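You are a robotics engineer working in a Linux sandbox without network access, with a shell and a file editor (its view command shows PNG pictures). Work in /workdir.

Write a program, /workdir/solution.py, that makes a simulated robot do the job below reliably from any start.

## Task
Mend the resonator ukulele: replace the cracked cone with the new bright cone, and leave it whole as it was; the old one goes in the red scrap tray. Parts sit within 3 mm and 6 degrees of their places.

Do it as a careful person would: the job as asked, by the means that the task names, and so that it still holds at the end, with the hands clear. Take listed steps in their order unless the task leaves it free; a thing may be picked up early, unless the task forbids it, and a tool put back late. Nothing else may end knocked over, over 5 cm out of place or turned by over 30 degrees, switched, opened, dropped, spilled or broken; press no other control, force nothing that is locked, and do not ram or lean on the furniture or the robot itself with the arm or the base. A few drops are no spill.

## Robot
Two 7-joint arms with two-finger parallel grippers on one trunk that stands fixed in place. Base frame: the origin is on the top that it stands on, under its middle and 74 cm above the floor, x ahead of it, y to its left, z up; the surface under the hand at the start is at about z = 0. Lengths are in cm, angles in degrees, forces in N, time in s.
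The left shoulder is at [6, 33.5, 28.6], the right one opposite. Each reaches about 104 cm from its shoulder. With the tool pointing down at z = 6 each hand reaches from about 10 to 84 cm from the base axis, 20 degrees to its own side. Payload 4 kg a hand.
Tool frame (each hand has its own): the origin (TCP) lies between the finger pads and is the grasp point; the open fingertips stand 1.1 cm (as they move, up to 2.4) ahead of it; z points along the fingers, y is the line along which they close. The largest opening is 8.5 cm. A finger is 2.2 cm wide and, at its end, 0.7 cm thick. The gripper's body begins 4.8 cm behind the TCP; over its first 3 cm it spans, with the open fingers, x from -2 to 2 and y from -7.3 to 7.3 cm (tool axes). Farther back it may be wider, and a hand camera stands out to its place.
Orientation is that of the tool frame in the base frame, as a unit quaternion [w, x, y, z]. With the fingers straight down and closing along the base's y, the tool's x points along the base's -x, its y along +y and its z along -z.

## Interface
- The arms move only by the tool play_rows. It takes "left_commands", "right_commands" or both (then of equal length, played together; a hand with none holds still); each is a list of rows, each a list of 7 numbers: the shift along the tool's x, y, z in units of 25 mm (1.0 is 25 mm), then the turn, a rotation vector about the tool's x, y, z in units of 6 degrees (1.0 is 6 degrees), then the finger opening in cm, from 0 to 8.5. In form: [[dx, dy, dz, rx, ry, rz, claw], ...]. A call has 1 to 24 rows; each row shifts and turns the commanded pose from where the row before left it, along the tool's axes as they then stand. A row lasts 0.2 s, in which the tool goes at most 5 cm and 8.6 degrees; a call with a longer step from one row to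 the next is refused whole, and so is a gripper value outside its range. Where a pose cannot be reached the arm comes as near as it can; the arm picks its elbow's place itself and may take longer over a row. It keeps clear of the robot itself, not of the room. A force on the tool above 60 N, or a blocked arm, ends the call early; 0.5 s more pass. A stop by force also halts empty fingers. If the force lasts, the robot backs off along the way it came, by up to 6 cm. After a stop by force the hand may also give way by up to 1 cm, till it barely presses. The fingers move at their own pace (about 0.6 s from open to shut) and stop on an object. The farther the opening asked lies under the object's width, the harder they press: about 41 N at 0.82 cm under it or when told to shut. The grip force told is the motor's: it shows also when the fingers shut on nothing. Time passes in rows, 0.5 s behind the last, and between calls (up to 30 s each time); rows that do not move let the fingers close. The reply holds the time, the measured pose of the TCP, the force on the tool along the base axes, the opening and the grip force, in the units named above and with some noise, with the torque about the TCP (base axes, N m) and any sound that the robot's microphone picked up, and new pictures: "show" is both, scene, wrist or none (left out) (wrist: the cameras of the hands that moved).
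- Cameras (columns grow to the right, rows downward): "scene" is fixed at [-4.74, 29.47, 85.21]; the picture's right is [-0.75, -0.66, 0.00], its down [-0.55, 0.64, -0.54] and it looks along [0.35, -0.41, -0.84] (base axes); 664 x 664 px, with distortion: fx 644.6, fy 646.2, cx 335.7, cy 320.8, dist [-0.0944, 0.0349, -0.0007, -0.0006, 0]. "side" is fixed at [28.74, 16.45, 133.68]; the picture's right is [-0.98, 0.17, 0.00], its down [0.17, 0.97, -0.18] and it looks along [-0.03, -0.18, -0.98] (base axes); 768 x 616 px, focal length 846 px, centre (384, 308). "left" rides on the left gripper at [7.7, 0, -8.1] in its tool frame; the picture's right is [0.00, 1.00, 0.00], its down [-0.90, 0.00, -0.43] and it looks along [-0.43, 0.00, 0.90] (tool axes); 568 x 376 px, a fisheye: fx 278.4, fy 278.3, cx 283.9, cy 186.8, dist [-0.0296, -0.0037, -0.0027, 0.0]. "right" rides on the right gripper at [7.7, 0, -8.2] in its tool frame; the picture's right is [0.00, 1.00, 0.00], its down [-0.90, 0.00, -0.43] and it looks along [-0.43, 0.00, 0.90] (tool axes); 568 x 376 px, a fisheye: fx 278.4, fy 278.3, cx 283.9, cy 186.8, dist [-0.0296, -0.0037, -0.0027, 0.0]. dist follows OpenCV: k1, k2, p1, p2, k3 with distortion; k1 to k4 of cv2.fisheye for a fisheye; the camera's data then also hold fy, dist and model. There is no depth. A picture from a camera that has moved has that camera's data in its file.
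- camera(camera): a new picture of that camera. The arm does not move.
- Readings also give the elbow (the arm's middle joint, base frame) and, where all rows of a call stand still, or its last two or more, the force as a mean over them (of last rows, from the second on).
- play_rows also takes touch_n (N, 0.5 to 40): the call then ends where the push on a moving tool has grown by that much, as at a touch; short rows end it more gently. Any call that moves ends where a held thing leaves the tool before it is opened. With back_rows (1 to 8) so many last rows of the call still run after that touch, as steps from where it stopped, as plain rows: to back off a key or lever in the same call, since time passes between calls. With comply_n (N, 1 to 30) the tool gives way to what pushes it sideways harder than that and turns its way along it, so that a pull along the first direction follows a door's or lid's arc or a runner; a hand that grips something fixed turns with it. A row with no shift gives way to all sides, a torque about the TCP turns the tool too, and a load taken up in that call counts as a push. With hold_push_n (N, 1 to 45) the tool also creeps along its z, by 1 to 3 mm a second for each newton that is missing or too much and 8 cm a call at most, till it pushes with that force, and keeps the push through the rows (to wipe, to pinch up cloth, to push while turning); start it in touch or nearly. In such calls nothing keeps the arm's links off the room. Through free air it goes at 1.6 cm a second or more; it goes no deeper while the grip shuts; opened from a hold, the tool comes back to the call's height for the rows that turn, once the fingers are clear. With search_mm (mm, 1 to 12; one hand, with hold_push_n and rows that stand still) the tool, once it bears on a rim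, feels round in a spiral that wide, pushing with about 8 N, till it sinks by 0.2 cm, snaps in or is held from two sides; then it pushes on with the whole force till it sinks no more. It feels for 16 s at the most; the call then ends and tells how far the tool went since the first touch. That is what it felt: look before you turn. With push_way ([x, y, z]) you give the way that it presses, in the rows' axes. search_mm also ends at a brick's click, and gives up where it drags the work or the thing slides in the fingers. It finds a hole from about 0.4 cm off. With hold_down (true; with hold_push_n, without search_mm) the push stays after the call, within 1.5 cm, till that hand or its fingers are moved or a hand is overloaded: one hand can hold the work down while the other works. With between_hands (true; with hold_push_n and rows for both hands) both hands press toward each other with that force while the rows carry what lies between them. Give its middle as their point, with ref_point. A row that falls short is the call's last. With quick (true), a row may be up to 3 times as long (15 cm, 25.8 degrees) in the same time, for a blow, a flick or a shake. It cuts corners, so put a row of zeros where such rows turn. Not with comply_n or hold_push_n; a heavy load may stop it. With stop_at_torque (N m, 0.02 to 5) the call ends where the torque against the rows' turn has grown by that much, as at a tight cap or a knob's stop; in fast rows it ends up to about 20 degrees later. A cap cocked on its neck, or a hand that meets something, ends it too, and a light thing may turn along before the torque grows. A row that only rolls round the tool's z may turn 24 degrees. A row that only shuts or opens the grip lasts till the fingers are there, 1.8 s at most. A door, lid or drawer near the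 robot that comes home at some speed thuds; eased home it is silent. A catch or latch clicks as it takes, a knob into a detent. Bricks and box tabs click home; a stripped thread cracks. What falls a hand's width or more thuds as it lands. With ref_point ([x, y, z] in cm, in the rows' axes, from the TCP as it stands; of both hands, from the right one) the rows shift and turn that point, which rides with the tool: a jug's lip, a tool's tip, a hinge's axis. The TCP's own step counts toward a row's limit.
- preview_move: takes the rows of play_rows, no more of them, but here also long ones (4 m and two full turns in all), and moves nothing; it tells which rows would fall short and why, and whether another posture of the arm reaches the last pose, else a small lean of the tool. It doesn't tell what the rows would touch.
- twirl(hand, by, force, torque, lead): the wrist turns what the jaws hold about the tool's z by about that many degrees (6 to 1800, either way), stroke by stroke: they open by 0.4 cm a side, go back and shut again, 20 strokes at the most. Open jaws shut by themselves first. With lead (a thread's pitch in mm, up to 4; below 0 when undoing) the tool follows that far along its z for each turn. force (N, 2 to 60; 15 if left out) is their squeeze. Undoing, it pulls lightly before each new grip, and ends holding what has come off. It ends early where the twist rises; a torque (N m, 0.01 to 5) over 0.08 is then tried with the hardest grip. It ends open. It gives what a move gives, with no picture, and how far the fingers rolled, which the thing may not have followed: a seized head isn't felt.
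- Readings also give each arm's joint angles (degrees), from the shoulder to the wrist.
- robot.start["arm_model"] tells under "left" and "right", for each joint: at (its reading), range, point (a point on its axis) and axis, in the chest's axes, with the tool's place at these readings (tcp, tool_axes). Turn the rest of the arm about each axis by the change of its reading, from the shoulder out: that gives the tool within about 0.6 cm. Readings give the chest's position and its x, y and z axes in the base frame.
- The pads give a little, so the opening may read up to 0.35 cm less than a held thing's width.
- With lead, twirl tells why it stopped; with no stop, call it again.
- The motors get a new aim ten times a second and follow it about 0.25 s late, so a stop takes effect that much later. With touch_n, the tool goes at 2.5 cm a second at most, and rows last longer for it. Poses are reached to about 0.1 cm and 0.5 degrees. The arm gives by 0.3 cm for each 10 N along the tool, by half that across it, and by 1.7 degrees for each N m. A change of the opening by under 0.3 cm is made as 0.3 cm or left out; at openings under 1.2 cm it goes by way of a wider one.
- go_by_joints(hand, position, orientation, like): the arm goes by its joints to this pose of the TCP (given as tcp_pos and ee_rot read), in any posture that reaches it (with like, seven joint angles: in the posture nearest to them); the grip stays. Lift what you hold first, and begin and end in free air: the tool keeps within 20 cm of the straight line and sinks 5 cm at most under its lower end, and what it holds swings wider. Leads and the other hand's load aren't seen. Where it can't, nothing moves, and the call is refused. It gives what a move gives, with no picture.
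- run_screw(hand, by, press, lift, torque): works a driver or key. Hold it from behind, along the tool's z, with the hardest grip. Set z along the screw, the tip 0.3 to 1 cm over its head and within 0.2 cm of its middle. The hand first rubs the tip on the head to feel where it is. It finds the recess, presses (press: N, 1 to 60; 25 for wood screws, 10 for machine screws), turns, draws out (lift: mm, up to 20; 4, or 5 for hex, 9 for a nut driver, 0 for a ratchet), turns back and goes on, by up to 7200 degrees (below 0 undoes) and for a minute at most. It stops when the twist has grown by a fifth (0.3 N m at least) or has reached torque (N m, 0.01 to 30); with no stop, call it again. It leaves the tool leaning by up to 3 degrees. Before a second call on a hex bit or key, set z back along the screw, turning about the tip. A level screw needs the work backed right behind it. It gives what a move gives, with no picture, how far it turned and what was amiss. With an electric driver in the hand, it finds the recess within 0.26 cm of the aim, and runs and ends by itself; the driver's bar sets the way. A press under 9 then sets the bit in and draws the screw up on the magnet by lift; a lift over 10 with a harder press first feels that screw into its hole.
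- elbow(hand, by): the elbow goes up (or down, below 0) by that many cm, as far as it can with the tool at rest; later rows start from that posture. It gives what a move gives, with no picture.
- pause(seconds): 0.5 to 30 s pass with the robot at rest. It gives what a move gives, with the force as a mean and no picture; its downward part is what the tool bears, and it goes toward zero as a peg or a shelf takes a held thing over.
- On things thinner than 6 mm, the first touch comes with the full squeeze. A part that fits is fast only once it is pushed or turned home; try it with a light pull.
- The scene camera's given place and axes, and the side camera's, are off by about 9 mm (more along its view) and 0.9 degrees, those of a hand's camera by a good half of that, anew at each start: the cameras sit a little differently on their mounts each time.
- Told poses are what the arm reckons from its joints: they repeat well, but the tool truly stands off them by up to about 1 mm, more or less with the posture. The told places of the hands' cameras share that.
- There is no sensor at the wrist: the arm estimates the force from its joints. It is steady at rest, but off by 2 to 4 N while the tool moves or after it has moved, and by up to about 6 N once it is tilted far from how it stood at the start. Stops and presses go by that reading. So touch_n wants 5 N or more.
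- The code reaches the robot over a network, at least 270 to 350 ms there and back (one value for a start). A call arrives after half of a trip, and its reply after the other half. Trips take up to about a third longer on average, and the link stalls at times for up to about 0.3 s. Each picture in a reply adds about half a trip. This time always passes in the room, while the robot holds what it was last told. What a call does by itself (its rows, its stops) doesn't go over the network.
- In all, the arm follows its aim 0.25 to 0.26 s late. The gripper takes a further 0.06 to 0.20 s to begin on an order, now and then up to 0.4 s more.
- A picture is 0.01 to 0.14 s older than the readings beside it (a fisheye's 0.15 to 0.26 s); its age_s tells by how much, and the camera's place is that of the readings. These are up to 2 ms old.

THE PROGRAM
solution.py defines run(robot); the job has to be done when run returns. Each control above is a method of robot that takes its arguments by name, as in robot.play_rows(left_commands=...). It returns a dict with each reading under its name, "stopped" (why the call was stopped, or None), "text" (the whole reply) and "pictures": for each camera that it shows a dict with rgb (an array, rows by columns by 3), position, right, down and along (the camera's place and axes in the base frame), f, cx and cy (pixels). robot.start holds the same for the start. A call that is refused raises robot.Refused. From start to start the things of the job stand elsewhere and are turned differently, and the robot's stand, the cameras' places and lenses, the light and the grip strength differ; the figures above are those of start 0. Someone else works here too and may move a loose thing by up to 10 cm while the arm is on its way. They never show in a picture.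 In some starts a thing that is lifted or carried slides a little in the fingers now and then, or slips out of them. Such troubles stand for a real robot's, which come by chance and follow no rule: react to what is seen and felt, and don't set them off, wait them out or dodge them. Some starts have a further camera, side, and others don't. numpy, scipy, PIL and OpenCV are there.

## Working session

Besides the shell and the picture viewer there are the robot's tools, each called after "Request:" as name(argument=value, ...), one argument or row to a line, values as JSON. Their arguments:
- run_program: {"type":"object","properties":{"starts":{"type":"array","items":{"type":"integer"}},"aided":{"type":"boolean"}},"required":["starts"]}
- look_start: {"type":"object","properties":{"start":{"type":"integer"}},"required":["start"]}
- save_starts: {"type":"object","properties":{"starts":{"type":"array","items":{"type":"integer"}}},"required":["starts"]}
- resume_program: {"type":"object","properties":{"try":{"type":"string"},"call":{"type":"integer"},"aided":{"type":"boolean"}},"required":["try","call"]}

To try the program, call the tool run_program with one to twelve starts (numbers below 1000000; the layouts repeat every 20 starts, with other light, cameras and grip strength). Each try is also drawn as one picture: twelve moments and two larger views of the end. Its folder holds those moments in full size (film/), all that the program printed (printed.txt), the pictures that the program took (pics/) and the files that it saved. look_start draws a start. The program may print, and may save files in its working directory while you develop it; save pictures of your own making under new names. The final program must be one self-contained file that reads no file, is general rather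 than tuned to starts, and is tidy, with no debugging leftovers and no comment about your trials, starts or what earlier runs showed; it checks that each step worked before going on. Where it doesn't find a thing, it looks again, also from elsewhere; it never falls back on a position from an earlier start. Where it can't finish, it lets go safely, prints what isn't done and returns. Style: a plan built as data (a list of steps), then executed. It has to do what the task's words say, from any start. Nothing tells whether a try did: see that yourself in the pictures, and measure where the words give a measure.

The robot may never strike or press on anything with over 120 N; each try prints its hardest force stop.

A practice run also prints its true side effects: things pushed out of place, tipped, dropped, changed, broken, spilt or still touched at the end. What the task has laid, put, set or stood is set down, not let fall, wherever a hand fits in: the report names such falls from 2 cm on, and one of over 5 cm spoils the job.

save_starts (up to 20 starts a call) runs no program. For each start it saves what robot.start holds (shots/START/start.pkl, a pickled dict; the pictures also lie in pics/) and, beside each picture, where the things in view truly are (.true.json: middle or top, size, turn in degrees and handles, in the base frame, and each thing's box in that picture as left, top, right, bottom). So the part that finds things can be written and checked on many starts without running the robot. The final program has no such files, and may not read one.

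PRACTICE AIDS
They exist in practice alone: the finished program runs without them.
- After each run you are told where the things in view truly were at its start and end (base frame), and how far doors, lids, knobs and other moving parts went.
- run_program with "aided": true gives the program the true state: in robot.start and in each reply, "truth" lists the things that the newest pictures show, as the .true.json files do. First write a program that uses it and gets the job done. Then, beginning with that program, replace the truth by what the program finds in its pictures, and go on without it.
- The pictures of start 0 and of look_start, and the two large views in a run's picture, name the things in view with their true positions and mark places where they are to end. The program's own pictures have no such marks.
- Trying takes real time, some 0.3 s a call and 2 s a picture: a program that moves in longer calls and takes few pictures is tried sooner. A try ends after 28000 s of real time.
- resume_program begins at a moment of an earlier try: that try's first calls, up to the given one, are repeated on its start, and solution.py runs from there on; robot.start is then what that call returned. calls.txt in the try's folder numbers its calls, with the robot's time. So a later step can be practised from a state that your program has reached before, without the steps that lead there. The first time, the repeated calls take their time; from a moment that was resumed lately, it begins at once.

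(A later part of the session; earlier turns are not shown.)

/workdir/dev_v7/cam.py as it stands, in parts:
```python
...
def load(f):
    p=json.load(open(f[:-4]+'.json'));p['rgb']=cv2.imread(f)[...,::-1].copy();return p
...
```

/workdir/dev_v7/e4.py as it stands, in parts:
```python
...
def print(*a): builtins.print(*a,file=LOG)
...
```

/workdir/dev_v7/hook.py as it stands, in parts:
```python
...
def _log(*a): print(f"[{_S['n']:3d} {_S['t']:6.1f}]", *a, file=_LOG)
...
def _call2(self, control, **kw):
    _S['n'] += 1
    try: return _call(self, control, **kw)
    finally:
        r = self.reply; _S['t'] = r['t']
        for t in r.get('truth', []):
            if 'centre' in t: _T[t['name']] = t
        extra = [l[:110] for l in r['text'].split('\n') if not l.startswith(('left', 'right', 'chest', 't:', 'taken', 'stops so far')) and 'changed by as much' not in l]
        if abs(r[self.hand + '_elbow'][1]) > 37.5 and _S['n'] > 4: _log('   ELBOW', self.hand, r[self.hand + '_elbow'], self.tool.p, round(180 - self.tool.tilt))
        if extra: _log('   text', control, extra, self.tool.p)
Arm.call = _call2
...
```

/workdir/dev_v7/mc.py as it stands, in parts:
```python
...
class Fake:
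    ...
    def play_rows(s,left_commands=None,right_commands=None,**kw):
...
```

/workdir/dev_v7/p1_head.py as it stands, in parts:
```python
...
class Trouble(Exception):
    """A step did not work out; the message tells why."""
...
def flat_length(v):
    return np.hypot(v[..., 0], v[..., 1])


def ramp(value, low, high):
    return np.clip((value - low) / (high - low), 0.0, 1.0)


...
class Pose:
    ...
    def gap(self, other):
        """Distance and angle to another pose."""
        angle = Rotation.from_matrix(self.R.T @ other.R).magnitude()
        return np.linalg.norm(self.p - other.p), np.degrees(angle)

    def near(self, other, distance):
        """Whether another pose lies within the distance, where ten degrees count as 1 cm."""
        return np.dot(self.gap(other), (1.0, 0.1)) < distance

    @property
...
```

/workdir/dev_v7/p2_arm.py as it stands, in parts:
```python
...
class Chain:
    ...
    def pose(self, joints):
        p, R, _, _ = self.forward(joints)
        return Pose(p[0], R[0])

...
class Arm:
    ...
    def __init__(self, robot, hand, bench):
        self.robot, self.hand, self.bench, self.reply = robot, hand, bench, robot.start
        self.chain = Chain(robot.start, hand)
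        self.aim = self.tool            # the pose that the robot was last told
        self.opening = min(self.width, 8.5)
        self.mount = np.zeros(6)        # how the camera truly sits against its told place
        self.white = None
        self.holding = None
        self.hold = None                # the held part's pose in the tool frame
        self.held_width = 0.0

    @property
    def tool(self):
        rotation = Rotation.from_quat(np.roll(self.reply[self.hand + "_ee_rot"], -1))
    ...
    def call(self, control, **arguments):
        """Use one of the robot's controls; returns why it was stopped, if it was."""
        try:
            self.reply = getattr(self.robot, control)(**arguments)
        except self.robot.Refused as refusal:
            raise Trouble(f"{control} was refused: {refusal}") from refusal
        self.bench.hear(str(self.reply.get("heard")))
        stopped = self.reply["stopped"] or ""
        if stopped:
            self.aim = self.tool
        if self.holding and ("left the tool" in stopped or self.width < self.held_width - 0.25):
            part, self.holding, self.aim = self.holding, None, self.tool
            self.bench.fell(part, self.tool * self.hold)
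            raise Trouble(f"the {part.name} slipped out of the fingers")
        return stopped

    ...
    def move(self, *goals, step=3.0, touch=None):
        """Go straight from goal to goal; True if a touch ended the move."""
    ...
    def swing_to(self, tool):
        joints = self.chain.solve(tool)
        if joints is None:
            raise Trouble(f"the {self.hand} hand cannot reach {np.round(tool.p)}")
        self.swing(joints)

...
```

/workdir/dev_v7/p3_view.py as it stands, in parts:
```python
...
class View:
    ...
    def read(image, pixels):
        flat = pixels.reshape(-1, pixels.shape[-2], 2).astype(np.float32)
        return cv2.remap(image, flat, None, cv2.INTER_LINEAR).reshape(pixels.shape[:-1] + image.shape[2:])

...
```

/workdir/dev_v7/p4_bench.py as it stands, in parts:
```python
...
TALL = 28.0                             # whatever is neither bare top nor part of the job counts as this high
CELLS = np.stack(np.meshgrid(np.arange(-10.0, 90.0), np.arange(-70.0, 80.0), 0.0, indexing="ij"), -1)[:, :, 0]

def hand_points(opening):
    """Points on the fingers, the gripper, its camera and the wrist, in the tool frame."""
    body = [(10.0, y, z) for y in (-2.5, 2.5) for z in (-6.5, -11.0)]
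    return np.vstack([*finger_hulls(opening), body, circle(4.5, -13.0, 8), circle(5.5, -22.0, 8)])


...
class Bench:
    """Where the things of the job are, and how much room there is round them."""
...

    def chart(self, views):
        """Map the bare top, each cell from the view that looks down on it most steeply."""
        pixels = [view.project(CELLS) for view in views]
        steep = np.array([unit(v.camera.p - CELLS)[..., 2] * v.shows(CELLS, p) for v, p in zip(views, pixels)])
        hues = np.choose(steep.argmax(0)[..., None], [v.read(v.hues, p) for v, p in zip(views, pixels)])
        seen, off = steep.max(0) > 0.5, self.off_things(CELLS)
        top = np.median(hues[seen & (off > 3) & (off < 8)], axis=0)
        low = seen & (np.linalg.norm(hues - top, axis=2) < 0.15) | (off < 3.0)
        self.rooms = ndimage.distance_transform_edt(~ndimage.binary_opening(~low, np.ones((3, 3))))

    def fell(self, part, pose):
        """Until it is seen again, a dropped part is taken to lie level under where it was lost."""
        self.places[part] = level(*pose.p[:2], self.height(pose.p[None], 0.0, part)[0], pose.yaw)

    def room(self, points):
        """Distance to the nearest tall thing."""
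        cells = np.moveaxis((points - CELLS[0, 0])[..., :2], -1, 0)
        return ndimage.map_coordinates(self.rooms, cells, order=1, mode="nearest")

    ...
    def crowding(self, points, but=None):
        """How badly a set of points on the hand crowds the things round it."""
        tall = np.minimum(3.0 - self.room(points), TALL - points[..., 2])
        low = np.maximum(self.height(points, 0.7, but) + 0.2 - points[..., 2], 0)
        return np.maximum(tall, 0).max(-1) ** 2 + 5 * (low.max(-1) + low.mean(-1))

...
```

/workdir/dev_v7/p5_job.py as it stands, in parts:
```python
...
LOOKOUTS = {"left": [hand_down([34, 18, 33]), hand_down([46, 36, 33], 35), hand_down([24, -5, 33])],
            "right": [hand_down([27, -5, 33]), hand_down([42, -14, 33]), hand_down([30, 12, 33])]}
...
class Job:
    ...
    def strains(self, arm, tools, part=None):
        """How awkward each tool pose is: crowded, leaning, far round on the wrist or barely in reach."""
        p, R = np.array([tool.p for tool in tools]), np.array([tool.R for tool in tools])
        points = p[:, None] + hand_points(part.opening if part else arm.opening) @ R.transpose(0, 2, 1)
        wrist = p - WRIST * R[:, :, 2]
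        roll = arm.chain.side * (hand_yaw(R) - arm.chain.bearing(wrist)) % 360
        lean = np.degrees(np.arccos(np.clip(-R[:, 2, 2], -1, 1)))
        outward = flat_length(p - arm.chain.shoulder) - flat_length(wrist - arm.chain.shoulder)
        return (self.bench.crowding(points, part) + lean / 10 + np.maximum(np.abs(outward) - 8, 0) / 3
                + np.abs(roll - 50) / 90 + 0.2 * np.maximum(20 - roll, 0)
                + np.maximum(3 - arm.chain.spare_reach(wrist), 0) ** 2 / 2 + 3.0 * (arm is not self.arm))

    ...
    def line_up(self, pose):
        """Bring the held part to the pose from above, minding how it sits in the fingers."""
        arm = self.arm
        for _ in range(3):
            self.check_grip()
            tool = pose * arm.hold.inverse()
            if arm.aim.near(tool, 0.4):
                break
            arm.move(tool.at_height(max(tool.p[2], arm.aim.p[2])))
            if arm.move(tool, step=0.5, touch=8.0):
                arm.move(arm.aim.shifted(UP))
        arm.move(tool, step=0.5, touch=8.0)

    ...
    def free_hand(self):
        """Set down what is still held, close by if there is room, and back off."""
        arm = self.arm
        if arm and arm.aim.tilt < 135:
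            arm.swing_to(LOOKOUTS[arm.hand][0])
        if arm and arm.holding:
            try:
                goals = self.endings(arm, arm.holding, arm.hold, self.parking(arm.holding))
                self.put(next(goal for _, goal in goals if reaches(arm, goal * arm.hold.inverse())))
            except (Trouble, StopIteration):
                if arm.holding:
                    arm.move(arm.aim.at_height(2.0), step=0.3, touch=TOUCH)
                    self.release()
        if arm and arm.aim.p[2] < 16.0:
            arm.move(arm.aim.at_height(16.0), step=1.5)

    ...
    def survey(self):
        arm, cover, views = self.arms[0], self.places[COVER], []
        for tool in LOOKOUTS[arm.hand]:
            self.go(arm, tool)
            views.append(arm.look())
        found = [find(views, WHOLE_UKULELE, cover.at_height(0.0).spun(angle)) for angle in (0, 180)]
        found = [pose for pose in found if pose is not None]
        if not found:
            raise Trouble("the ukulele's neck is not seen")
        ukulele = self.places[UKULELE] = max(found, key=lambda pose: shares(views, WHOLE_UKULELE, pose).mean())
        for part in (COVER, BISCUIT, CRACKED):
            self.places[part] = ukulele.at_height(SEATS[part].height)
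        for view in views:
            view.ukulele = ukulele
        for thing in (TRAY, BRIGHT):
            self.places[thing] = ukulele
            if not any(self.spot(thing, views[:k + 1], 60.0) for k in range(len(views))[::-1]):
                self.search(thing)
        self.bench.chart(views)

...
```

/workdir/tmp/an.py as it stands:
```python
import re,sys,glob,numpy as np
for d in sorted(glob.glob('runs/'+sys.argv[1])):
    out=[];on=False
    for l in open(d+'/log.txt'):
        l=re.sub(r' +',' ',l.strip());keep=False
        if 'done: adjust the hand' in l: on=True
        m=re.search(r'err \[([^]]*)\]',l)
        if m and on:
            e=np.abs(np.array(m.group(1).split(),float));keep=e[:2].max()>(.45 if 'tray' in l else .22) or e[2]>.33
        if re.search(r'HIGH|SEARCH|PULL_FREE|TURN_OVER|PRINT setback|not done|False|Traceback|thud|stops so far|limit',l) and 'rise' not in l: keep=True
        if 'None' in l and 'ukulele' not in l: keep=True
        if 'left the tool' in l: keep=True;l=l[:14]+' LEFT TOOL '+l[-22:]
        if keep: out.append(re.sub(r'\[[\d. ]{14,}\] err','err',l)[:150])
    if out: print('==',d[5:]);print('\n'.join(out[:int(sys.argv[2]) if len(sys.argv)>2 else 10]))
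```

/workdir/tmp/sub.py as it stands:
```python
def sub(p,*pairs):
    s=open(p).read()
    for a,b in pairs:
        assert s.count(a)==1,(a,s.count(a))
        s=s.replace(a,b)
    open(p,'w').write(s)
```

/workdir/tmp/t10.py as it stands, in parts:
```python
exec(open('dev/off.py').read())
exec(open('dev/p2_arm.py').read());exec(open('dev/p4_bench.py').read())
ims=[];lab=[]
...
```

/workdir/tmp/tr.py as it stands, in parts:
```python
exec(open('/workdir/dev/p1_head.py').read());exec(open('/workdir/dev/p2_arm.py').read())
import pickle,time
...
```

```bash
cd /workdir && python3 - <<'E'
import pickle,numpy as np
np.set_printoptions(linewidth=220,precision=0,suppress=True)
S=pickle.load(open('runs/052_start510/state.pkl','rb'));r=S['rooms']
print('  ',np.arange(-44,50,3)*1.)
for x in range(-2,16,2): print('%2d'%x,r[x+10,26:120:3])
exec(open('tmp/sub.py').read())
sub('dev/p2_arm.py',
('''        self.held_width = 0.0

''','''        self.held_width = 0.0
        self.barred = []                # poses that it did not get to

'''),
('''                self.aim = self.tool
                raise Trouble(f"the {self.hand} hand did not get there''','''                self.aim = self.tool
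                self.barred.append(self.aim)
                raise Trouble(f"the {self.hand} hand did not get there'''))
sub('dev/p4_bench.py',
('''CELLS = np''','''COLUMN_RADIUS = 5.5                     # of an arm below its shoulder
CELLS = np'''),
('''    def chart(self, views):''','''    def chart(self, views, shoulders):'''),
('''        self.rooms = ndimage.distance_transform_edt(~ndimage.binary_opening(~low, np.ones((3, 3))))
''','''        rooms = ndimage.distance_transform_edt(~ndimage.binary_opening(~low, np.ones((3, 3))))
        self.rooms = np.min([rooms] + [flat_length(CELLS - p) - COLUMN_RADIUS for p in shoulders], axis=0)
'''))
sub('dev/p5_job.py',
('self.bench.chart(views)','self.bench.chart(views, [arm.chain.shoulder for arm in self.arms])'),
('''"""How awkward each tool pose is: crowded, leaning, far round on the wrist or barely in reach."""''',
 '''"""How awkward each tool pose is: crowded, leaning, far round on the wrist, barely in reach or barred."""'''),
('''        return (self.bench.crowding(points, part) + lean / 10 + np.maximum(np.abs(outward) - 8, 0) / 3
                + np.abs(roll - 50) / 90 + 0.2 * np.maximum(20 - roll, 0)
''','''        barred = sum(ramp(flat_length(p - bar.p) + 6 * np.linalg.norm(R - bar.R, axis=(1, 2)), 6.0, 0.0)
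                     for bar in arm.barred)
        return (self.bench.crowding(points, part) + lean / 10 + np.maximum(np.abs(outward) - 8, 0) / 3
                + np.abs(roll - 50) / 90 + 0.2 * np.maximum(20 - roll, 0) + 10 * barred
'''))
E
./build.sh hook.py
```

```text
   [-44. -41. -38. -35. -32. -29. -26. -23. -20. -17. -14. -11.  -8.  -5.  -2.   1.   4.   7.  10.  13.  16.  19.  22.  25.  28.  31.  34.  37.  40.  43.  46.  49.]
-2 [0. 0. 0. 0. 0. 0. 0. 0. 0. 0. 0. 0. 0. 0. 0. 0. 0. 0. 0. 0. 0. 0. 0. 0. 0. 0. 0. 0. 0. 0. 0. 0.]
 0 [0. 0. 0. 0. 0. 0. 0. 0. 0. 0. 0. 0. 0. 0. 0. 0. 0. 0. 0. 0. 0. 0. 0. 0. 1. 1. 0. 0. 0. 0. 0. 0.]
 2 [0. 0. 0. 0. 0. 0. 0. 0. 0. 0. 0. 0. 0. 0. 0. 0. 0. 0. 0. 0. 0. 0. 1. 1. 2. 0. 0. 0. 0. 0. 0. 0.]
 4 [0. 0. 0. 0. 0. 0. 1. 0. 0. 0. 0. 0. 0. 0. 0. 0. 0. 0. 0. 0. 1. 1. 2. 3. 1. 0. 0. 0. 0. 0. 0. 0.]
 6 [0. 0. 0. 0. 0. 0. 2. 2. 1. 1. 1. 0. 0. 0. 0. 0. 1. 1. 1. 2. 3. 3. 4. 4. 1. 0. 0. 0. 0. 0. 0. 0.]
 8 [0. 0. 0. 0. 0. 0. 3. 4. 3. 3. 2. 2. 2. 2. 2. 2. 3. 3. 3. 4. 4. 5. 6. 4. 1. 0. 0. 0. 0. 0. 0. 1.]
10 [1. 1. 1. 1. 1. 1. 4. 6. 5. 5. 4. 4. 4. 4. 4. 4. 4. 5. 5. 6. 6. 7. 7. 4. 2. 0. 0. 1. 1. 1. 2. 2.]
12 [3. 3. 3. 3. 3. 3. 5. 7. 7. 7. 6. 6. 6. 6. 6. 6. 6. 7. 7. 8. 8. 9. 8. 6. 4. 2. 2. 3. 3. 3. 4. 3.]
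14 [ 5.  5.  5.  5.  5.  5.  6.  8.  9.  9.  8.  8.  8.  8.  8.  8.  8.  9.  9. 10. 10. 11.  9.  7.  5.  4.  4.  4.  5.  5.  6.  3.]
1596 ../solution.py
```

```bash
cd /workdir && cat > dev/_t.py <<'E'

_chart = Bench.chart
def _chart2(self, views, shoulders):
    _chart(self, views, []); self.rooms[:26, :50] += 3.0
Bench.chart = _chart2
E
./build.sh hook.py _t.py
```

```text
1601 ../solution.py
```

Request:
run_program(
  starts=[510],
  aided=true,
)

```text
start 510: the program ran to its end; ended at 272 s after 134 calls; force stops 0; side effects: none; picture: runs/055_start510/film.png
truly, at the start (base frame, cm): bright cone middle [17.3, 11.5, 1.6], turned -90.0 degrees; bridge biscuit middle [29.8, -9.5, 7.2], turned -90.0 degrees; cover plate middle [29.8, -9.5, 7.4], turned -90.0 degrees; cracked cone middle [29.8, -9.5, 5.0], turned -90.0 degrees; red scrap tray top [21.3, -33.0, 0.4], turned 90.0 degrees; ukulele leaflet middle [53.3, -1.6, 13.3], turned -91.0 degrees; resonator ukulele middle [29.8, 9.5, 3.5], turned -90.0 degrees; red scrap tray middle [21.3, -33.0, 1.0], turned -90.0 degrees
truly, at the end (base frame, cm): bright cone middle [17.3, 11.5, 1.6], turned -90.0 degrees; bridge biscuit middle [29.8, 4.0, 7.6], turned -90.0 degrees; cover plate middle [48.0, 34.1, 2.0], turned -60.0 degrees; cracked cone middle [54.0, 52.1, 1.6], turned -30.0 degrees; red scrap tray top [21.3, -33.0, 0.4], turned 90.0 degrees; red scrap tray middle [21.3, -33.0, 1.0], turned -90.0 degrees; resonator ukulele middle [29.8, 9.5, 3.5], turned -90.0 degrees; ukulele leaflet middle [53.3, -1.6, 13.3], turned -91.0 degrees
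setback (lay the cracked cone in the red tray): the left hand did not get there: it fell short
setback (lay the cracked cone in the red tray): the left hand did not get there: it fell short
setback (recover from the setback): the left hand did not get there: it fell short
setback (recover from the setback): the left hand did not get there: it fell short
setback (recover from the setback): the left hand did not get there: it fell short
setback (recover from the setback): the left hand did not get there: it fell short
```

```bash
cd /workdir && awk '/SCRAP/{f=1} /SEAT bright/{exit} f' runs/055_start510/log.txt | grep -E 'choose|release|text|PRINT' | sed -E 's/ +/ /g' | cut -c1-190
```

```text
[ 92 186.1] choose left cost 0.2 yaw -15 lean 0 -> [ 21.09 -33.18 0.4 ] tilt 0.0 yaw -0.3 0.1s
[ 96 194.6] choose left cost 0.3 yaw -15 lean 0 -> [ 21.19 -33.33 0.4 ] tilt 0.0 yaw -0.3 0.1s
[110 222.1] PRINT setback (lay the cracked cone in the red tray): the left hand did not get there: it fell short
[119 246.7] release [54.03 52.01 -0.04] tilt 0.1 yaw 59.6 err [ 0.02 -0.09 -0.09] true tilt 0 yaw 60
[123 252.4] PRINT done: recover from the setback
[123 252.4] choose left cost 1.2 yaw 45 lean 0 -> [ 21.19 -33.33 0.4 ] tilt 0.0 yaw 29.6 0.1s
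[127 264.5] PRINT setback (lay the cracked cone in the red tray): the left hand did not get there: it fell short
[128 265.6] PRINT setback (recover from the setback): the left hand did not get there: it fell short
[129 266.6] PRINT setback (recover from the setback): the left hand did not get there: it fell short
[130 267.6] PRINT setback (recover from the setback): the left hand did not get there: it fell short
[131 268.6] PRINT setback (recover from the setback): the left hand did not get there: it fell short
[132 269.6] PRINT setback (recover from the setback): the left hand did not get there: it fell short
[133 270.7] PRINT setback (recover from the setback): the left hand did not get there: it fell short
[134 271.9] PRINT the hands could not be cleared: the left hand did not get there: it fell short
[134 271.9] PRINT not done: recover from the setback; lay the cracked cone in the red tray; set the bright cone in the well; set the biscuit on the cone; put the cover plate back; press the 
```

```bash
cd /workdir && cat > solution.py <<'E'
import numpy as np
def run(robot):
    keep=lambda t:'\n'.join(l for l in t.split('\n') if l.startswith('left') and 'torque' not in l and 'force' not in l)
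    print(keep(robot.start['text']))
    r=robot.play_rows(left_commands=[[0,0,-.5,0,0,0,6]]*3);print(keep(r['text']))
E
```

```text
(no output)
```

Request:
resume_program(
  try="055_start510",
  call=127,
  aided=true,
)

```text
start 510: the program ran to its end; ended at 266 s after 1 calls; force stops 0; side effects: none; picture: runs/056_start510/film.png
truly, at the start (base frame, cm): bright cone middle [17.3, 11.5, 1.6], turned -90.0 degrees; bridge biscuit middle [29.8, -9.5, 7.2], turned -90.0 degrees; cover plate middle [29.8, -9.5, 7.4], turned -90.0 degrees; cracked cone middle [29.8, -9.5, 5.0], turned -90.0 degrees; red scrap tray top [21.3, -33.0, 0.4], turned 90.0 degrees; ukulele leaflet middle [53.3, -1.6, 13.3], turned -91.0 degrees; resonator ukulele middle [29.8, 9.5, 3.5], turned -90.0 degrees; red scrap tray middle [21.3, -33.0, 1.0], turned -90.0 degrees
truly, at the end (base frame, cm): bright cone middle [17.3, 11.5, 1.6], turned -90.0 degrees; bridge biscuit middle [29.8, 4.0, 7.6], turned -90.0 degrees; cover plate middle [48.0, 34.1, 2.0], turned -60.0 degrees; cracked cone middle [54.0, 52.1, 1.6], turned -30.0 degrees; red scrap tray top [21.3, -33.0, 0.4], turned 90.0 degrees; red scrap tray middle [21.3, -33.0, 1.0], turned -90.0 degrees; resonator ukulele middle [29.8, 9.5, 3.5], turned -90.0 degrees; ukulele leaflet middle [53.3, -1.6, 13.3], turned -91.0 degrees
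left_tcp_pos: [20.48, -28.73, 14.42]
left_ee_rot: [-0.001, -0.13, 0.992, -0.002]
left_grip_width: 6.05
left_joint angles: [69.9, 53.4, -16.9, 54.2, 13.9, 73.9, 81.0]
left_elbow: [18.1, 1.59, 53.81]
left hand out of reach, approached as far as the arm can: row 2 (row 2: the arm would meet the other arm; short by 0.4 cm and 0.0 degrees)
left joints allow a turn about the tool's z of: [0.0, -290.0]
left_tcp_pos: [20.47, -28.72, 14.39]
left_ee_rot: [-0.001, -0.13, 0.992, -0.002]
left_grip_width: 6.05
left_joint angles: [69.9, 53.4, -16.9, 54.2, 13.9, 73.9, 81.0]
left_elbow: [18.1, 1.59, 53.81]
left hand out of reach, approached as far as the arm can: row 1 (row 1: the arm would meet the other arm; short by 1.2 cm and 0.0 degrees)
left joints allow a turn about the tool's z of: [0.0, -290.0]
```

```bash
cd /workdir && python3 - <<'E'
exec(open('tmp/sub.py').read())
sub('dev/p2_arm.py',
('''        self.barred = []                # poses that it did not get to
''','''        self.barred = []                # poses from which it got no farther
        self.way_back = []              # from the last of these, while it stands there
'''),
('''        try:
            self.reply = getattr''','''        self.way_back = []
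        try:
            self.reply = getattr'''),
('''                self.barred.append(self.aim)
''','''                self.barred.append(self.aim)
                passed = way[:np.argmin([np.dot(self.aim.gap(pose), (1.0, 0.1)) for pose in way])] or way[:1]
                self.way_back = [pose for pose in passed[::-1] if pose.near(self.aim, 8.0)]
'''))
sub('dev/p5_job.py',
('''        arm = self.arm
        if arm and arm.aim.tilt < 135:
            arm.swing_to(LOOKOUTS[arm.hand][0])
        if arm and arm.holding:
''','''        arm = self.arm
        if arm is None:
            return
        arm.move(*arm.way_back, step=1.5)
        if arm.aim.tilt < 135:
            arm.swing_to(LOOKOUTS[arm.hand][0])
        if arm.holding:
'''),
('''        if arm and arm.aim.p[2] < 16.0:''','''        if arm.aim.p[2] < 16.0:'''))
sub('dev/p1_head.py',
('''    def near(self, other, distance):
        """Whether another pose lies within the distance, where ten degrees count as 1 cm."""
        return np.dot(self.gap(other), (1.0, 0.1)) < distance
''','''    def apart(self, other):
        """How far off another pose is, where ten degrees count as 1 cm."""
        return np.dot(self.gap(other), (1.0, 0.1))
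'''))
import re
for f in ('dev/p2_arm.py','dev/p5_job.py'):
    for l in open(f):
        if '.near(' in l: print(f,l,end='')
E
grep -n 'near(' dev/hook.py dev/drops.py
```

```text
dev/p2_arm.py                 self.way_back = [pose for pose in passed[::-1] if pose.near(self.aim, 8.0)]
dev/p5_job.py         if not arm.aim.near(tool, 0.05):
dev/p5_job.py             elif self.places[part].near(planned, 2.0):
dev/p5_job.py             if arm.aim.near(tool, 0.4):
dev/p5_job.py             if empty.aim.near(tools[empty], 5.0):
dev/p5_job.py         if not self.spot(part, [self.arm.look()]) or not self.places[part].near(goal, 2.0):
```

```bash
cd /workdir && python3 - <<'E'
exec(open('tmp/sub.py').read())
sub('dev/p2_arm.py',
('np.argmin([np.dot(self.aim.gap(pose), (1.0, 0.1)) for pose in way])','np.argmin([pose.apart(self.aim) for pose in way])'),
('pose.near(self.aim, 8.0)','pose.apart(self.aim) < 8.0'))
sub('dev/p5_job.py',
('not arm.aim.near(tool, 0.05)','arm.aim.apart(tool) > 0.05'),
('self.places[part].near(planned, 2.0)','self.places[part].apart(planned) < 2.0'),
('arm.aim.near(tool, 0.4)','arm.aim.apart(tool) < 0.4'),
('empty.aim.near(tools[empty], 5.0)','empty.aim.apart(tools[empty]) < 5.0'),
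('not self.places[part].near(goal, 2.0)','self.places[part].apart(goal) > 2.0'))
sub('dev/hook.py',("        if extra: _log(","        extra += [l[-75:] for l in r['text'].split('\\n') if 'out of reach' in l]\n        if extra: _log("))
E
grep -n '\.near(' dev/p*.py; ./build.sh hook.py _t.py
```

```text
1609 ../solution.py
```

Request:
run_program(
  starts=[510],
  aided=true,
)

```text
start 510: the program ran to its end; ended at 296 s after 138 calls; force stops 0; side effects: none; picture: runs/057_start510/film.png
truly, at the start (base frame, cm): bright cone middle [17.3, 11.5, 1.6], turned -90.0 degrees; bridge biscuit middle [29.8, -9.5, 7.2], turned -90.0 degrees; cover plate middle [29.8, -9.5, 7.4], turned -90.0 degrees; cracked cone middle [29.8, -9.5, 5.0], turned -90.0 degrees; red scrap tray top [21.3, -33.0, 0.4], turned 90.0 degrees; ukulele leaflet middle [53.3, -1.6, 13.3], turned -91.0 degrees; resonator ukulele middle [29.8, 9.5, 3.5], turned -90.0 degrees; red scrap tray middle [21.3, -33.0, 1.0], turned -90.0 degrees
truly, at the end (base frame, cm): bright cone middle [17.3, 11.5, 1.6], turned -90.0 degrees; bridge biscuit middle [29.9, 4.0, 7.6], turned -90.0 degrees; cover plate middle [48.1, 34.1, 2.0], turned -60.0 degrees; cracked cone middle [54.0, 52.1, 1.6], turned -27.0 degrees; red scrap tray top [21.3, -33.0, 0.4], turned 90.0 degrees
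setback (lay the cracked cone in the red tray): the left hand did not get there: it fell short
setback (lay the cracked cone in the red tray): the left hand did not get there: it fell short
setback (lay the cracked cone in the red tray): the left hand did not get there: it fell short
setback (lay the cracked cone in the red tray): the left hand did not get there: it fell short
setback (lay the cracked cone in the red tray): the left hand did not get there: it fell short
setback (lay the cracked cone in the red tray): the left hand did not get there: it fell short
```

```bash
cd /workdir && awk '/SCRAP/{f=1} /SEAT bright/{exit} f' runs/057_start510/log.txt | grep -E 'choose|release|text|PRINT' | sed -E 's/ +/ /g' | cut -c1-190
```

```text
[ 92 186.4] choose left cost 0.2 yaw -15 lean 0 -> [ 21.16 -33. 0.4 ] tilt 0.0 yaw -0.2 0.1s
[ 96 194.9] choose left cost 0.2 yaw -15 lean 0 -> [ 21.2 -33.04 0.4 ] tilt 0.0 yaw -0.2 0.1s
[110 222.2] text play_rows ["w 22: the arm would meet the robot's body; short by 0.3 cm and 1.0 degrees)"] [ 20.52 -32.65 8.54]
[110 222.2] PRINT setback (lay the cracked cone in the red tray): the left hand did not get there: it fell short
[120 249.0] release [54.09 51.99 0.03] tilt 0.1 yaw 59.8 err [ 0.09 -0.11 -0.02] true tilt 0 yaw 63
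[124 255.1] PRINT done: recover from the setback
[124 255.1] choose left cost 1.1 yaw 45 lean 0 -> [ 21.2 -33.04 0.4 ] tilt 0.0 yaw 44.8 0.1s
[126 264.9] text play_rows ['(row 15: the arm would meet the other arm; short by 0.6 cm and 0.0 degrees)'] [ 19.33 -25.42 14.02]
[126 264.9] PRINT setback (lay the cracked cone in the red tray): the left hand did not get there: it fell short
[128 268.2] PRINT done: recover from the setback
[128 268.2] choose left cost 1.1 yaw 45 lean 0 -> [ 21.2 -33.04 0.4 ] tilt 0.0 yaw 44.8 0.1s
[129 270.6] text play_rows [' (row 7: the arm would meet the other arm; short by 1.6 cm and 1.0 degrees)'] [ 19.32 -25.36 14.78]
[129 270.6] PRINT setback (lay the cracked cone in the red tray): the left hand did not get there: it fell short
[130 273.4] PRINT done: recover from the setback
[130 273.4] choose left cost 1.1 yaw 45 lean 0 -> [ 21.2 -33.04 0.4 ] tilt 0.0 yaw 44.8 0.1s
[131 275.8] text play_rows [' (row 7: the arm would meet the other arm; short by 1.6 cm and 1.0 degrees)'] [ 19.44 -25.42 14.92]
[131 275.8] PRINT setback (lay the cracked cone in the red tray): the left hand did not get there: it fell short
[132 278.7] PRINT done: recover from the setback
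[132 278.7] choose left cost 1.1 yaw 45 lean 0 -> [ 21.2 -33.04 0.4 ] tilt 0.0 yaw 44.8 0.1s
[133 281.1] text play_rows [' (row 7: the arm would meet the other arm; short by 1.6 cm and 1.0 degrees)'] [ 19.39 -25.44 14.88]
[133 281.1] PRINT setback (lay the cracked cone in the red tray): the left hand did not get there: it fell short
[134 283.4] PRINT done: recover from the setback
[134 283.4] choose left cost 1.1 yaw 45 lean 0 -> [ 21.2 -33.04 0.4 ] tilt 0.0 yaw 44.8 0.1s
[135 285.5] text play_rows [' (row 6: the arm would meet the other arm; short by 0.7 cm and 0.0 degrees)'] [ 19.37 -25.37 15.08]
[135 285.5] PRINT setback (lay the cracked cone in the red tray): the left hand did not get there: it fell short
[138 296.1] PRINT not done: recover from the setback; lay the cracked cone in the red tray; set the bright cone in the well; set the biscuit on the cone; put the cover plate back; press the 
```

```bash
cd /workdir && python3 - <<'E'
exec(open('tmp/sub.py').read())
sub('dev/p2_arm.py',
('''        self.barred = []                # poses from which it got no farther
        self.way_back = []              # from the last of these, while it stands there
''','''        self.way_back = []              # from where it stands, if it got no farther
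'''),
('''                self.barred.append(self.aim)
''','''                self.bench.blocked(self.aim(hand_points(self.opening)))
'''))
sub('dev/p4_bench.py',
('''    def fell(self, part, pose):''','''    def blocked(self, points):
        """A hand that got no farther is taken to have met something where it has the least room."""
        self.rooms = np.minimum(self.rooms, flat_length(CELLS - points[np.argmin(self.room(points))]))

    def fell(self, part, pose):'''))
sub('dev/p5_job.py',
('''far round on the wrist, barely in reach or barred."""''','''far round on the wrist or barely in reach."""'''),
('''        barred = sum(ramp(flat_length(p - bar.p) + 6 * np.linalg.norm(R - bar.R, axis=(1, 2)), 6.0, 0.0)
                     for bar in arm.barred)
''',''),
(' + 10 * barred',''))
E
./build.sh hook.py _t.py
```

```text
1610 ../solution.py
```

Request:
run_program(
  starts=[510],
  aided=true,
)

```text
start 510: the program ran to its end; ended at 518 s after 263 calls; force stops 0; side effects: none; picture: runs/058_start510/film.png
truly, at the start (base frame, cm): bright cone middle [17.3, 11.5, 1.6], turned -90.0 degrees; bridge biscuit middle [29.8, -9.5, 7.2], turned -90.0 degrees; cover plate middle [29.8, -9.5, 7.4], turned -90.0 degrees; cracked cone middle [29.8, -9.5, 5.0], turned -90.0 degrees; red scrap tray top [21.3, -33.0, 0.4], turned 90.0 degrees; ukulele leaflet middle [53.3, -1.6, 13.3], turned -91.0 degrees; resonator ukulele middle [29.8, 9.5, 3.5], turned -90.0 degrees; red scrap tray middle [21.3, -33.0, 1.0], turned -90.0 degrees
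truly, at the end (base frame, cm): bright cone middle [29.8, -9.6, 5.0], turned -90.0 degrees; bridge biscuit middle [29.9, -9.6, 7.2], turned -90.0 degrees; cover plate middle [29.8, -9.5, 7.4], turned -90.0 degrees; cracked cone middle [21.3, -33.1, 2.0], turned -29.0 degrees; red scrap tray top [21.3, -33.0, 0.4], turned 90.0 degrees
setback (lay the cracked cone in the red tray): the left hand did not get there: it fell short
```

```bash
cd /workdir && awk '/SCRAP/{f=1} /SEAT bright/{exit} f' runs/058_start510/log.txt | grep -E 'choose|release|text|PRINT' | sed -E 's/ +/ /g' | cut -c1-190
```

```text
[ 92 184.3] choose left cost 0.2 yaw -15 lean 0 -> [ 21.26 -33.17 0.4 ] tilt 0.0 yaw -0.2 0.1s
[ 96 192.8] choose left cost 0.2 yaw -15 lean 0 -> [ 21.24 -33.08 0.4 ] tilt 0.0 yaw -0.2 0.1s
[110 220.0] text play_rows ["w 22: the arm would meet the robot's body; short by 0.3 cm and 1.0 degrees)"] [ 20.51 -32.57 8.51]
[110 220.0] PRINT setback (lay the cracked cone in the red tray): the left hand did not get there: it fell short
[120 245.9] release [54.08 52.06 0.02] tilt 0.2 yaw 59.8 err [ 0.08 -0.05 -0.03] true tilt 0 yaw 61
[124 251.7] PRINT done: recover from the setback
[124 251.7] choose left cost 1.1 yaw 45 lean 0 -> [ 21.24 -33.08 0.4 ] tilt 0.0 yaw 44.8 0.1s
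[129 266.1] choose left cost 1.1 yaw 45 lean 0 -> [ 21.22 -33.1 0.4 ] tilt 0.0 yaw 59.8 0.1s
[152 319.9] release [ 21.21 -33.12 0.39] tilt 0.2 yaw 59.6 err [-0.09 0.08 -0.06] true tilt 0 yaw 61
[159 332.0] PRINT done: lay the cracked cone in the red tray
```

```bash
cd /workdir && ./build.sh hook.py && rm -rf dev_v8 && cp -r dev dev_v8
```

```text
1605 ../solution.py
```

Request:
run_program(
  starts=[526,550,531,546,551,570,571,566,522,529,534,590],
  aided=true,
)

```text
start 526: the program ran to its end; ended at 455 s after 234 calls; force stops 0; side effects: none; picture: runs/059_start526/film.png
truly, at the start (base frame, cm): bright cone middle [17.3, 16.5, 1.6], turned -90.0 degrees; bridge biscuit middle [29.8, -4.5, 7.2], turned -90.0 degrees; cover plate middle [29.8, -4.5, 7.4], turned -90.0 degrees; cracked cone middle [29.8, -4.5, 5.0], turned -90.0 degrees; red scrap tray top [21.3, -28.0, 0.4], turned 90.0 degrees; ukulele leaflet middle [53.2, 2.1, 13.3], turned -91.0 degrees; resonator ukulele middle [29.8, 14.5, 3.5], turned -90.0 degrees; red scrap tray middle [21.3, -28.0, 1.0], turned -90.0 degrees
truly, at the end (base frame, cm): bright cone middle [29.8, -4.5, 5.0], turned -90.0 degrees; bridge biscuit middle [29.7, -4.5, 7.2], turned -90.0 degrees; cover plate middle [29.8, -4.5, 7.4], turned -90.0 degrees; cracked cone middle [21.3, -28.0, 2.0], turned -105.0 degrees; red scrap tray top [21.3, -28.0, 0.4], turned 90.0 degrees

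start 550: the program ran to its end; ended at 426 s after 227 calls; force stops 0; side effects: none; picture: runs/059_start550/film.png
truly, at the start (base frame, cm): bright cone middle [17.3, 11.5, 1.6], turned -90.0 degrees; bridge biscuit middle [29.8, -9.5, 7.2], turned -90.0 degrees; cover plate middle [29.8, -9.5, 7.4], turned -90.0 degrees; cracked cone middle [29.8, -9.5, 5.0], turned -90.0 degrees; red scrap tray top [21.3, -33.0, 0.4], turned 90.0 degrees; ukulele leaflet middle [53.3, -1.6, 13.3], turned -91.0 degrees; resonator ukulele middle [29.8, 9.5, 3.5], turned -90.0 degrees; red scrap tray middle [21.3, -33.0, 1.0], turned -90.0 degrees
truly, at the end (base frame, cm): bright cone middle [29.8, -9.4, 5.0], turned -93.0 degrees; bridge biscuit middle [29.8, -9.5, 7.2], turned -90.0 degrees; cover plate middle [29.8, -9.4, 7.4], turned -90.0 degrees; cracked cone middle [21.3, -33.3, 2.0], turned -117.0 degrees; red scrap tray top [21.3, -33.0, 0.4], turned 90.0 degrees

start 531: the program ran to its end; ended at 466 s after 251 calls; force stops 0; side effects: none; picture: runs/059_start531/film.png
truly, at the start (base frame, cm): bright cone middle [17.3, 16.5, 1.6], turned -90.0 degrees; bridge biscuit middle [29.8, -4.5, 7.2], turned -90.0 degrees; cover plate middle [29.8, -4.5, 7.4], turned -90.0 degrees; cracked cone middle [29.8, -4.5, 5.0], turned -90.0 degrees; red scrap tray top [21.3, -28.0, 0.4], turned 90.0 degrees; resonator ukulele middle [29.8, 14.5, 3.5], turned -90.0 degrees; ukulele leaflet middle [52.8, -7.4, 13.3], turned -91.0 degrees; red scrap tray middle [21.3, -28.0, 1.0], turned -90.0 degrees
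truly, at the end (base frame, cm): bright cone middle [29.8, -4.6, 5.0], turned -91.0 degrees; bridge biscuit middle [29.8, -4.6, 7.2], turned -90.0 degrees; cover plate middle [29.8, -4.5, 7.4], turned -90.0 degrees; cracked cone middle [21.3, -27.9, 2.0], turned -104.0 degrees; red scrap tray top [21.3, -28.0, 0.4], turned 90.0 degrees

start 546: the program ran to its end; ended at 433 s after 234 calls; force stops 0; side effects: none; picture: runs/059_start546/film.png
truly, at the start (base frame, cm): bright cone middle [17.3, 16.5, 1.6], turned -90.0 degrees; bridge biscuit middle [29.8, -4.5, 7.2], turned -90.0 degrees; cover plate middle [29.8, -4.5, 7.4], turned -90.0 degrees; cracked cone middle [29.8, -4.5, 5.0], turned -90.0 degrees; red scrap tray top [21.3, -28.0, 0.4], turned 90.0 degrees; ukulele leaflet middle [53.2, 2.1, 13.3], turned -91.0 degrees; resonator ukulele middle [29.8, 14.5, 3.5], turned -90.0 degrees; red scrap tray middle [21.3, -28.0, 1.0], turned -90.0 degrees
truly, at the end (base frame, cm): bright cone middle [29.7, -4.5, 5.0], turned -92.0 degrees; bridge biscuit middle [29.7, -4.5, 7.2], turned -90.0 degrees; cover plate middle [29.8, -4.5, 7.4], turned -90.0 degrees; cracked cone middle [21.3, -28.1, 2.0], turned -105.0 degrees; red scrap tray top [21.3, -28.0, 0.4], turned 90.0 degrees

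start 551: the program ran to its end; ended at 427 s after 233 calls; force stops 0; side effects: none; picture: runs/059_start551/film.png
truly, at the start (base frame, cm): bright cone middle [17.3, 16.5, 1.6], turned -90.0 degrees; bridge biscuit middle [29.8, -4.5, 7.2], turned -90.0 degrees; cover plate middle [29.8, -4.5, 7.4], turned -90.0 degrees; cracked cone middle [29.8, -4.5, 5.0], turned -90.0 degrees; red scrap tray top [21.3, -28.0, 0.4], turned 90.0 degrees; ukulele leaflet middle [52.8, -7.4, 13.3], turned -91.0 degrees; resonator ukulele middle [29.8, 14.5, 3.5], turned -90.0 degrees; red scrap tray middle [21.3, -28.0, 1.0], turned -90.0 degrees
truly, at the end (base frame, cm): bright cone middle [29.9, -4.5, 5.0], turned -92.0 degrees; bridge biscuit middle [29.9, -4.6, 7.2], turned -89.0 degrees; cover plate middle [29.8, -4.5, 7.4], turned -90.0 degrees; cracked cone middle [21.9, -27.0, 2.0], turned -102.0 degrees; red scrap tray top [21.3, -28.0, 0.4], turned 90.0 degrees

start 570: the program ran to its end; ended at 413 s after 226 calls; force stops 0; side effects: none; picture: runs/059_start570/film.png
truly, at the start (base frame, cm): bright cone middle [17.3, 11.5, 1.6], turned -90.0 degrees; bridge biscuit middle [29.8, -9.5, 7.2], turned -90.0 degrees; cover plate middle [29.8, -9.5, 7.4], turned -90.0 degrees; cracked cone middle [29.8, -9.5, 5.0], turned -90.0 degrees; red scrap tray top [21.3, -33.0, 0.4], turned 90.0 degrees; ukulele leaflet middle [53.2, -1.6, 13.3], turned -91.0 degrees; red scrap tray middle [21.3, -33.0, 1.0], turned -90.0 degrees; resonator ukulele middle [29.8, 9.5, 3.5], turned -90.0 degrees
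truly, at the end (base frame, cm): bright cone middle [29.8, -9.5, 5.0], turned -90.0 degrees; bridge biscuit middle [29.8, -9.5, 7.2], turned -90.0 degrees; cover plate middle [29.8, -9.5, 7.4], turned -90.0 degrees; cracked cone middle [21.3, -33.0, 2.0], turned -119.0 degrees; red scrap tray top [21.3, -33.0, 0.4], turned 90.0 degrees

start 571: the program ran to its end; ended at 568 s after 298 calls; force stops 0; side effects: none; picture: runs/059_start571/film.png
truly, at the start (base frame, cm): bright cone middle [17.3, 16.5, 1.6], turned -90.0 degrees; bridge biscuit middle [29.8, -4.5, 7.2], turned -90.0 degrees; cover plate middle [29.8, -4.5, 7.4], turned -90.0 degrees; cracked cone middle [29.8, -4.5, 5.0], turned -90.0 degrees; red scrap tray top [21.3, -28.0, 0.4], turned 90.0 degrees; resonator ukulele middle [29.8, 14.5, 3.5], turned -90.0 degrees; ukulele leaflet middle [52.8, -7.4, 13.3], turned -91.0 degrees; red scrap tray middle [21.3, -28.0, 1.0], turned -90.0 degrees
truly, at the end (base frame, cm): bright cone middle [29.9, -4.6, 5.0], turned -92.0 degrees; bridge biscuit middle [29.9, -4.6, 7.2], turned -90.0 degrees; cover plate middle [29.8, -4.5, 7.4], turned -90.0 degrees; cracked cone middle [21.3, -28.0, 2.0], turned -104.0 degrees; red scrap tray top [21.3, -28.0, 0.4], turned 90.0 degrees
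setback (lift off the biscuit): the biscuit slipped out of the fingers
setback (put the cover plate back): the cover plate slipped out of the fingers

start 566: the program ran to its end; ended at 512 s after 285 calls; force stops 0; side effects: none; picture: runs/059_start566/film.png
truly, at the start (base frame, cm): bright cone middle [17.3, 16.5, 1.6], turned -90.0 degrees; bridge biscuit middle [29.8, -4.5, 7.2], turned -90.0 degrees; cover plate middle [29.8, -4.5, 7.4], turned -90.0 degrees; cracked cone middle [29.8, -4.5, 5.0], turned -90.0 degrees; red scrap tray top [21.3, -28.0, 0.4], turned 90.0 degrees; ukulele leaflet middle [53.2, 2.1, 13.3], turned -91.0 degrees; resonator ukulele middle [29.8, 14.5, 3.5], turned -90.0 degrees; red scrap tray middle [21.3, -28.0, 1.0], turned -90.0 degrees
truly, at the end (base frame, cm): bright cone middle [29.8, -4.5, 5.0], turned -98.0 degrees; bridge biscuit middle [29.9, -4.5, 7.2], turned -92.0 degrees; cover plate middle [29.7, -4.4, 7.4], turned -90.0 degrees; cracked cone middle [21.2, -28.1, 2.0], turned -104.0 degrees; red scrap tray top [21.3, -28.0, 0.4], turned 90.0 degrees
setback (lift off the cover plate): the cover plate slipped out of the fingers

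start 522: the program ran to its end; ended at 423 s after 224 calls; force stops 0; side effects: none; picture: runs/059_start522/film.png
truly, at the start (base frame, cm): bright cone middle [22.3, 11.5, 1.6], turned -90.0 degrees; bridge biscuit middle [34.8, -9.5, 7.2], turned -90.0 degrees; cover plate middle [34.8, -9.5, 7.4], turned -90.0 degrees; cracked cone middle [34.8, -9.5, 5.0], turned -90.0 degrees; red scrap tray top [26.3, -33.0, 0.4], turned 90.0 degrees; red scrap tray middle [26.3, -33.0, 1.0], turned -90.0 degrees; ukulele leaflet middle [57.0, -2.9, 13.3], turned -89.0 degrees; resonator ukulele middle [34.8, 9.5, 3.5], turned -90.0 degrees
truly, at the end (base frame, cm): bright cone middle [34.7, -9.5, 5.0], turned -90.0 degrees; bridge biscuit middle [34.8, -9.5, 7.2], turned -90.0 degrees; cover plate middle [34.8, -9.5, 7.4], turned -90.0 degrees; cracked cone middle [26.3, -33.1, 2.0], turned -89.0 degrees; red scrap tray top [26.3, -33.0, 0.4], turned 90.0 degrees

start 529: the program ran to its end; ended at 432 s after 231 calls; force stops 0; side effects: none; picture: runs/059_start529/film.png
truly, at the start (base frame, cm): bright cone middle [22.3, 11.5, 1.6], turned -90.0 degrees; bridge biscuit middle [34.8, -9.5, 7.2], turned -90.0 degrees; cover plate middle [34.8, -9.5, 7.4], turned -90.0 degrees; cracked cone middle [34.8, -9.5, 5.0], turned -90.0 degrees; red scrap tray top [26.3, -33.0, 0.4], turned 90.0 degrees; resonator ukulele middle [34.8, 9.5, 3.5], turned -90.0 degrees; ukulele leaflet middle [57.2, -2.3, 13.3], turned -92.0 degrees; red scrap tray middle [26.3, -33.0, 1.0], turned -90.0 degrees
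truly, at the end (base frame, cm): bright cone middle [34.8, -9.6, 5.0], turned -90.0 degrees; bridge biscuit middle [34.8, -9.6, 7.2], turned -90.0 degrees; cover plate middle [34.7, -9.5, 7.4], turned -90.0 degrees; cracked cone middle [26.3, -33.3, 2.0], turned -90.0 degrees; red scrap tray top [26.3, -33.0, 0.4], turned 90.0 degrees

start 534: the program ran to its end; ended at 433 s after 225 calls; force stops 0; side effects: none; picture: runs/059_start534/film.png
truly, at the start (base frame, cm): bright cone middle [22.3, 11.5, 1.6], turned -90.0 degrees; bridge biscuit middle [34.8, -9.5, 7.2], turned -90.0 degrees; cover plate middle [34.8, -9.5, 7.4], turned -90.0 degrees; cracked cone middle [34.8, -9.5, 5.0], turned -90.0 degrees; red scrap tray top [26.3, -33.0, 0.4], turned 90.0 degrees; ukulele leaflet middle [58.1, 0.6, 13.3], turned -90.0 degrees; resonator ukulele middle [34.8, 9.5, 3.5], turned -90.0 degrees; red scrap tray middle [26.3, -33.0, 1.0], turned -90.0 degrees
truly, at the end (base frame, cm): bright cone middle [34.7, -9.5, 5.0], turned -90.0 degrees; bridge biscuit middle [34.7, -9.5, 7.2], turned -90.0 degrees; cover plate middle [34.7, -9.5, 7.4], turned -90.0 degrees; cracked cone middle [26.3, -33.0, 2.0], turned -89.0 degrees; red scrap tray top [26.3, -33.0, 0.4], turned 90.0 degrees

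start 590: the program ran to its end; ended at 425 s after 223 calls; force stops 0; side effects: none; picture: runs/059_start590/film.png
truly, at the start (base frame, cm): bright cone middle [17.3, 11.5, 1.6], turned -90.0 degrees; bridge biscuit middle [29.8, -9.5, 7.2], turned -90.0 degrees; cover plate middle [29.8, -9.5, 7.4], turned -90.0 degrees; cracked cone middle [29.8, -9.5, 5.0], turned -90.0 degrees; red scrap tray top [21.3, -33.0, 0.4], turned 90.0 degrees; ukulele leaflet middle [53.3, -1.6, 13.3], turned -91.0 degrees; red scrap tray middle [21.3, -33.0, 1.0], turned -90.0 degrees; resonator ukulele middle [29.8, 9.5, 3.5], turned -90.0 degrees
truly, at the end (base frame, cm): bright cone middle [29.8, -9.6, 5.0], turned -90.0 degrees; bridge biscuit middle [29.8, -9.6, 7.2], turned -90.0 degrees; cover plate middle [29.8, -9.5, 7.4], turned -90.0 degrees; cracked cone middle [21.3, -33.2, 2.0], turned -106.0 degrees; red scrap tray top [21.3, -33.0, 0.4], turned 90.0 degrees
```

```bash
cd /workdir && python3 tmp/an.py '059_*' 12; grep -c 'would meet' runs/059_*/log.txt | tr '\n' ' '; grep -h ELBOW runs/059_*/log.txt | awk '{print $4,$5,$6,$7,$8}' | sed 's/[],[]//g' | awk '{if($1=="left"||$1=="right")print $1,$3; else print $2,$4}' | sort -k2 -n | sed -n '1p;$p'
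```

```text
== 059_start531
[173 327.3] find biscuit [48] [29.05 8.89 7.51] tilt 0.0 yaw -0.4 err [-0.75 -0.01 1.01] true tilt 0 yaw 0 1.2s
[181 342.0] find biscuit [51] [29.06 8.87 7.54] tilt 0.0 yaw 0.3 err [-0.74 -0.03 1.04] true tilt 0 yaw 0 0.5s
== 059_start551
[175 325.3] grip 50 [0.08 0.01 3.8 ] tilt 0.3 w 0.4 err [-0.26 0.03 0.04] true tilt 0 yaw 1
[176 328.6] grip 50 [0.08 0.01 3.8 ] tilt 0.3 w 0.4 err [-0.25 0.09 0.11] true tilt 0 yaw 0
[178 332.3] release [29.65 -4.44 6.12] tilt 0.1 yaw 0.5 err [-0.25 0.06 0.02] true tilt 0 yaw 1
== 059_start566
[ 60 126.1] te LEFT TOOL ne'] [30. -1.93 14.9 ]
[ 60 126.1] PRINT setback (lift off the cover plate): the cover plate slipped out of the fingers
[197 362.2] grip 54 [0.02 0.01 3.86] tilt 0.2 w 0.4 err [ 0.05 -0.02 0.49] true tilt 1 yaw 0
[199 365.6] lower [29.77 -4.41 6.1 ] 0.43 HIGH
[200 366.7] grip 54 [0.02 0.01 3.86] tilt 0.2 w 0.4 err [ 0.08 -0.05 0.48] true tilt 0 yaw 0
[202 369.7] lower [29.96 -4.3 6.1 ] 0.80 HIGH
[203 370.9] grip 54 [0.02 0.01 3.86] tilt 0.2 w 0.4 err [ 0.14 -0.02 0.51] true tilt 0 yaw 0
[205 373.1] grip 54 [0.02 0.01 3.86] tilt 0.2 w 0.4 err [ 0.14 -0.05 0.48] true tilt 0 yaw 0
[207 376.5] lower [29.77 -4.19 6.1 ] 0.44 HIGH
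[208 377.7] grip 54 [0.02 0.01 3.86] tilt 0.2 w 0.4 err [0.1 0.03 0.51] true tilt 0 yaw 0
[210 381.0] lower [29.58 -4.3 6.1 ] 0.42 HIGH
[211 382.2] grip 54 [0.02 0.01 3.86] tilt 0.2 w 0.4 err [ 0.07 -0. 0.45] true tilt 0 yaw 0
== 059_start570
[ 90 177.6] find biscuit [23] [29.36 4.04 6.88] tilt 6.0 yaw -0.2 err [-0.22 0.03 0.38] true tilt 0 yaw 0 0.1s
== 059_start571
[ 78 153.9] te LEFT TOOL ne'] [29.77 3.6 11.66]
[ 78 153.9] PRINT setback (lift off the biscuit): the biscuit slipped out of the fingers
[188 358.4] find biscuit [53] None 0.9s
[244 463.7] te LEFT TOOL e'] [49.96 28.91 6.8 ]
[244 463.7] PRINT setback (put the cover plate back): the cover plate slipped out of the fingers
runs/059_start522/log.txt:0 runs/059_start526/log.txt:0 runs/059_start529/log.txt:0 runs/059_start531/log.txt:0 runs/059_start534/log.txt:0 runs/059_start546/log.txt:0 runs/059_start550/log.txt:0 runs/059_start551/log.txt:0 runs/059_start566/log.txt:0 runs/059_start570/log.txt:0 runs/059_start571/log.txt:0 runs/059_start590/log.txt:0 left 37.81
left 39.01
```

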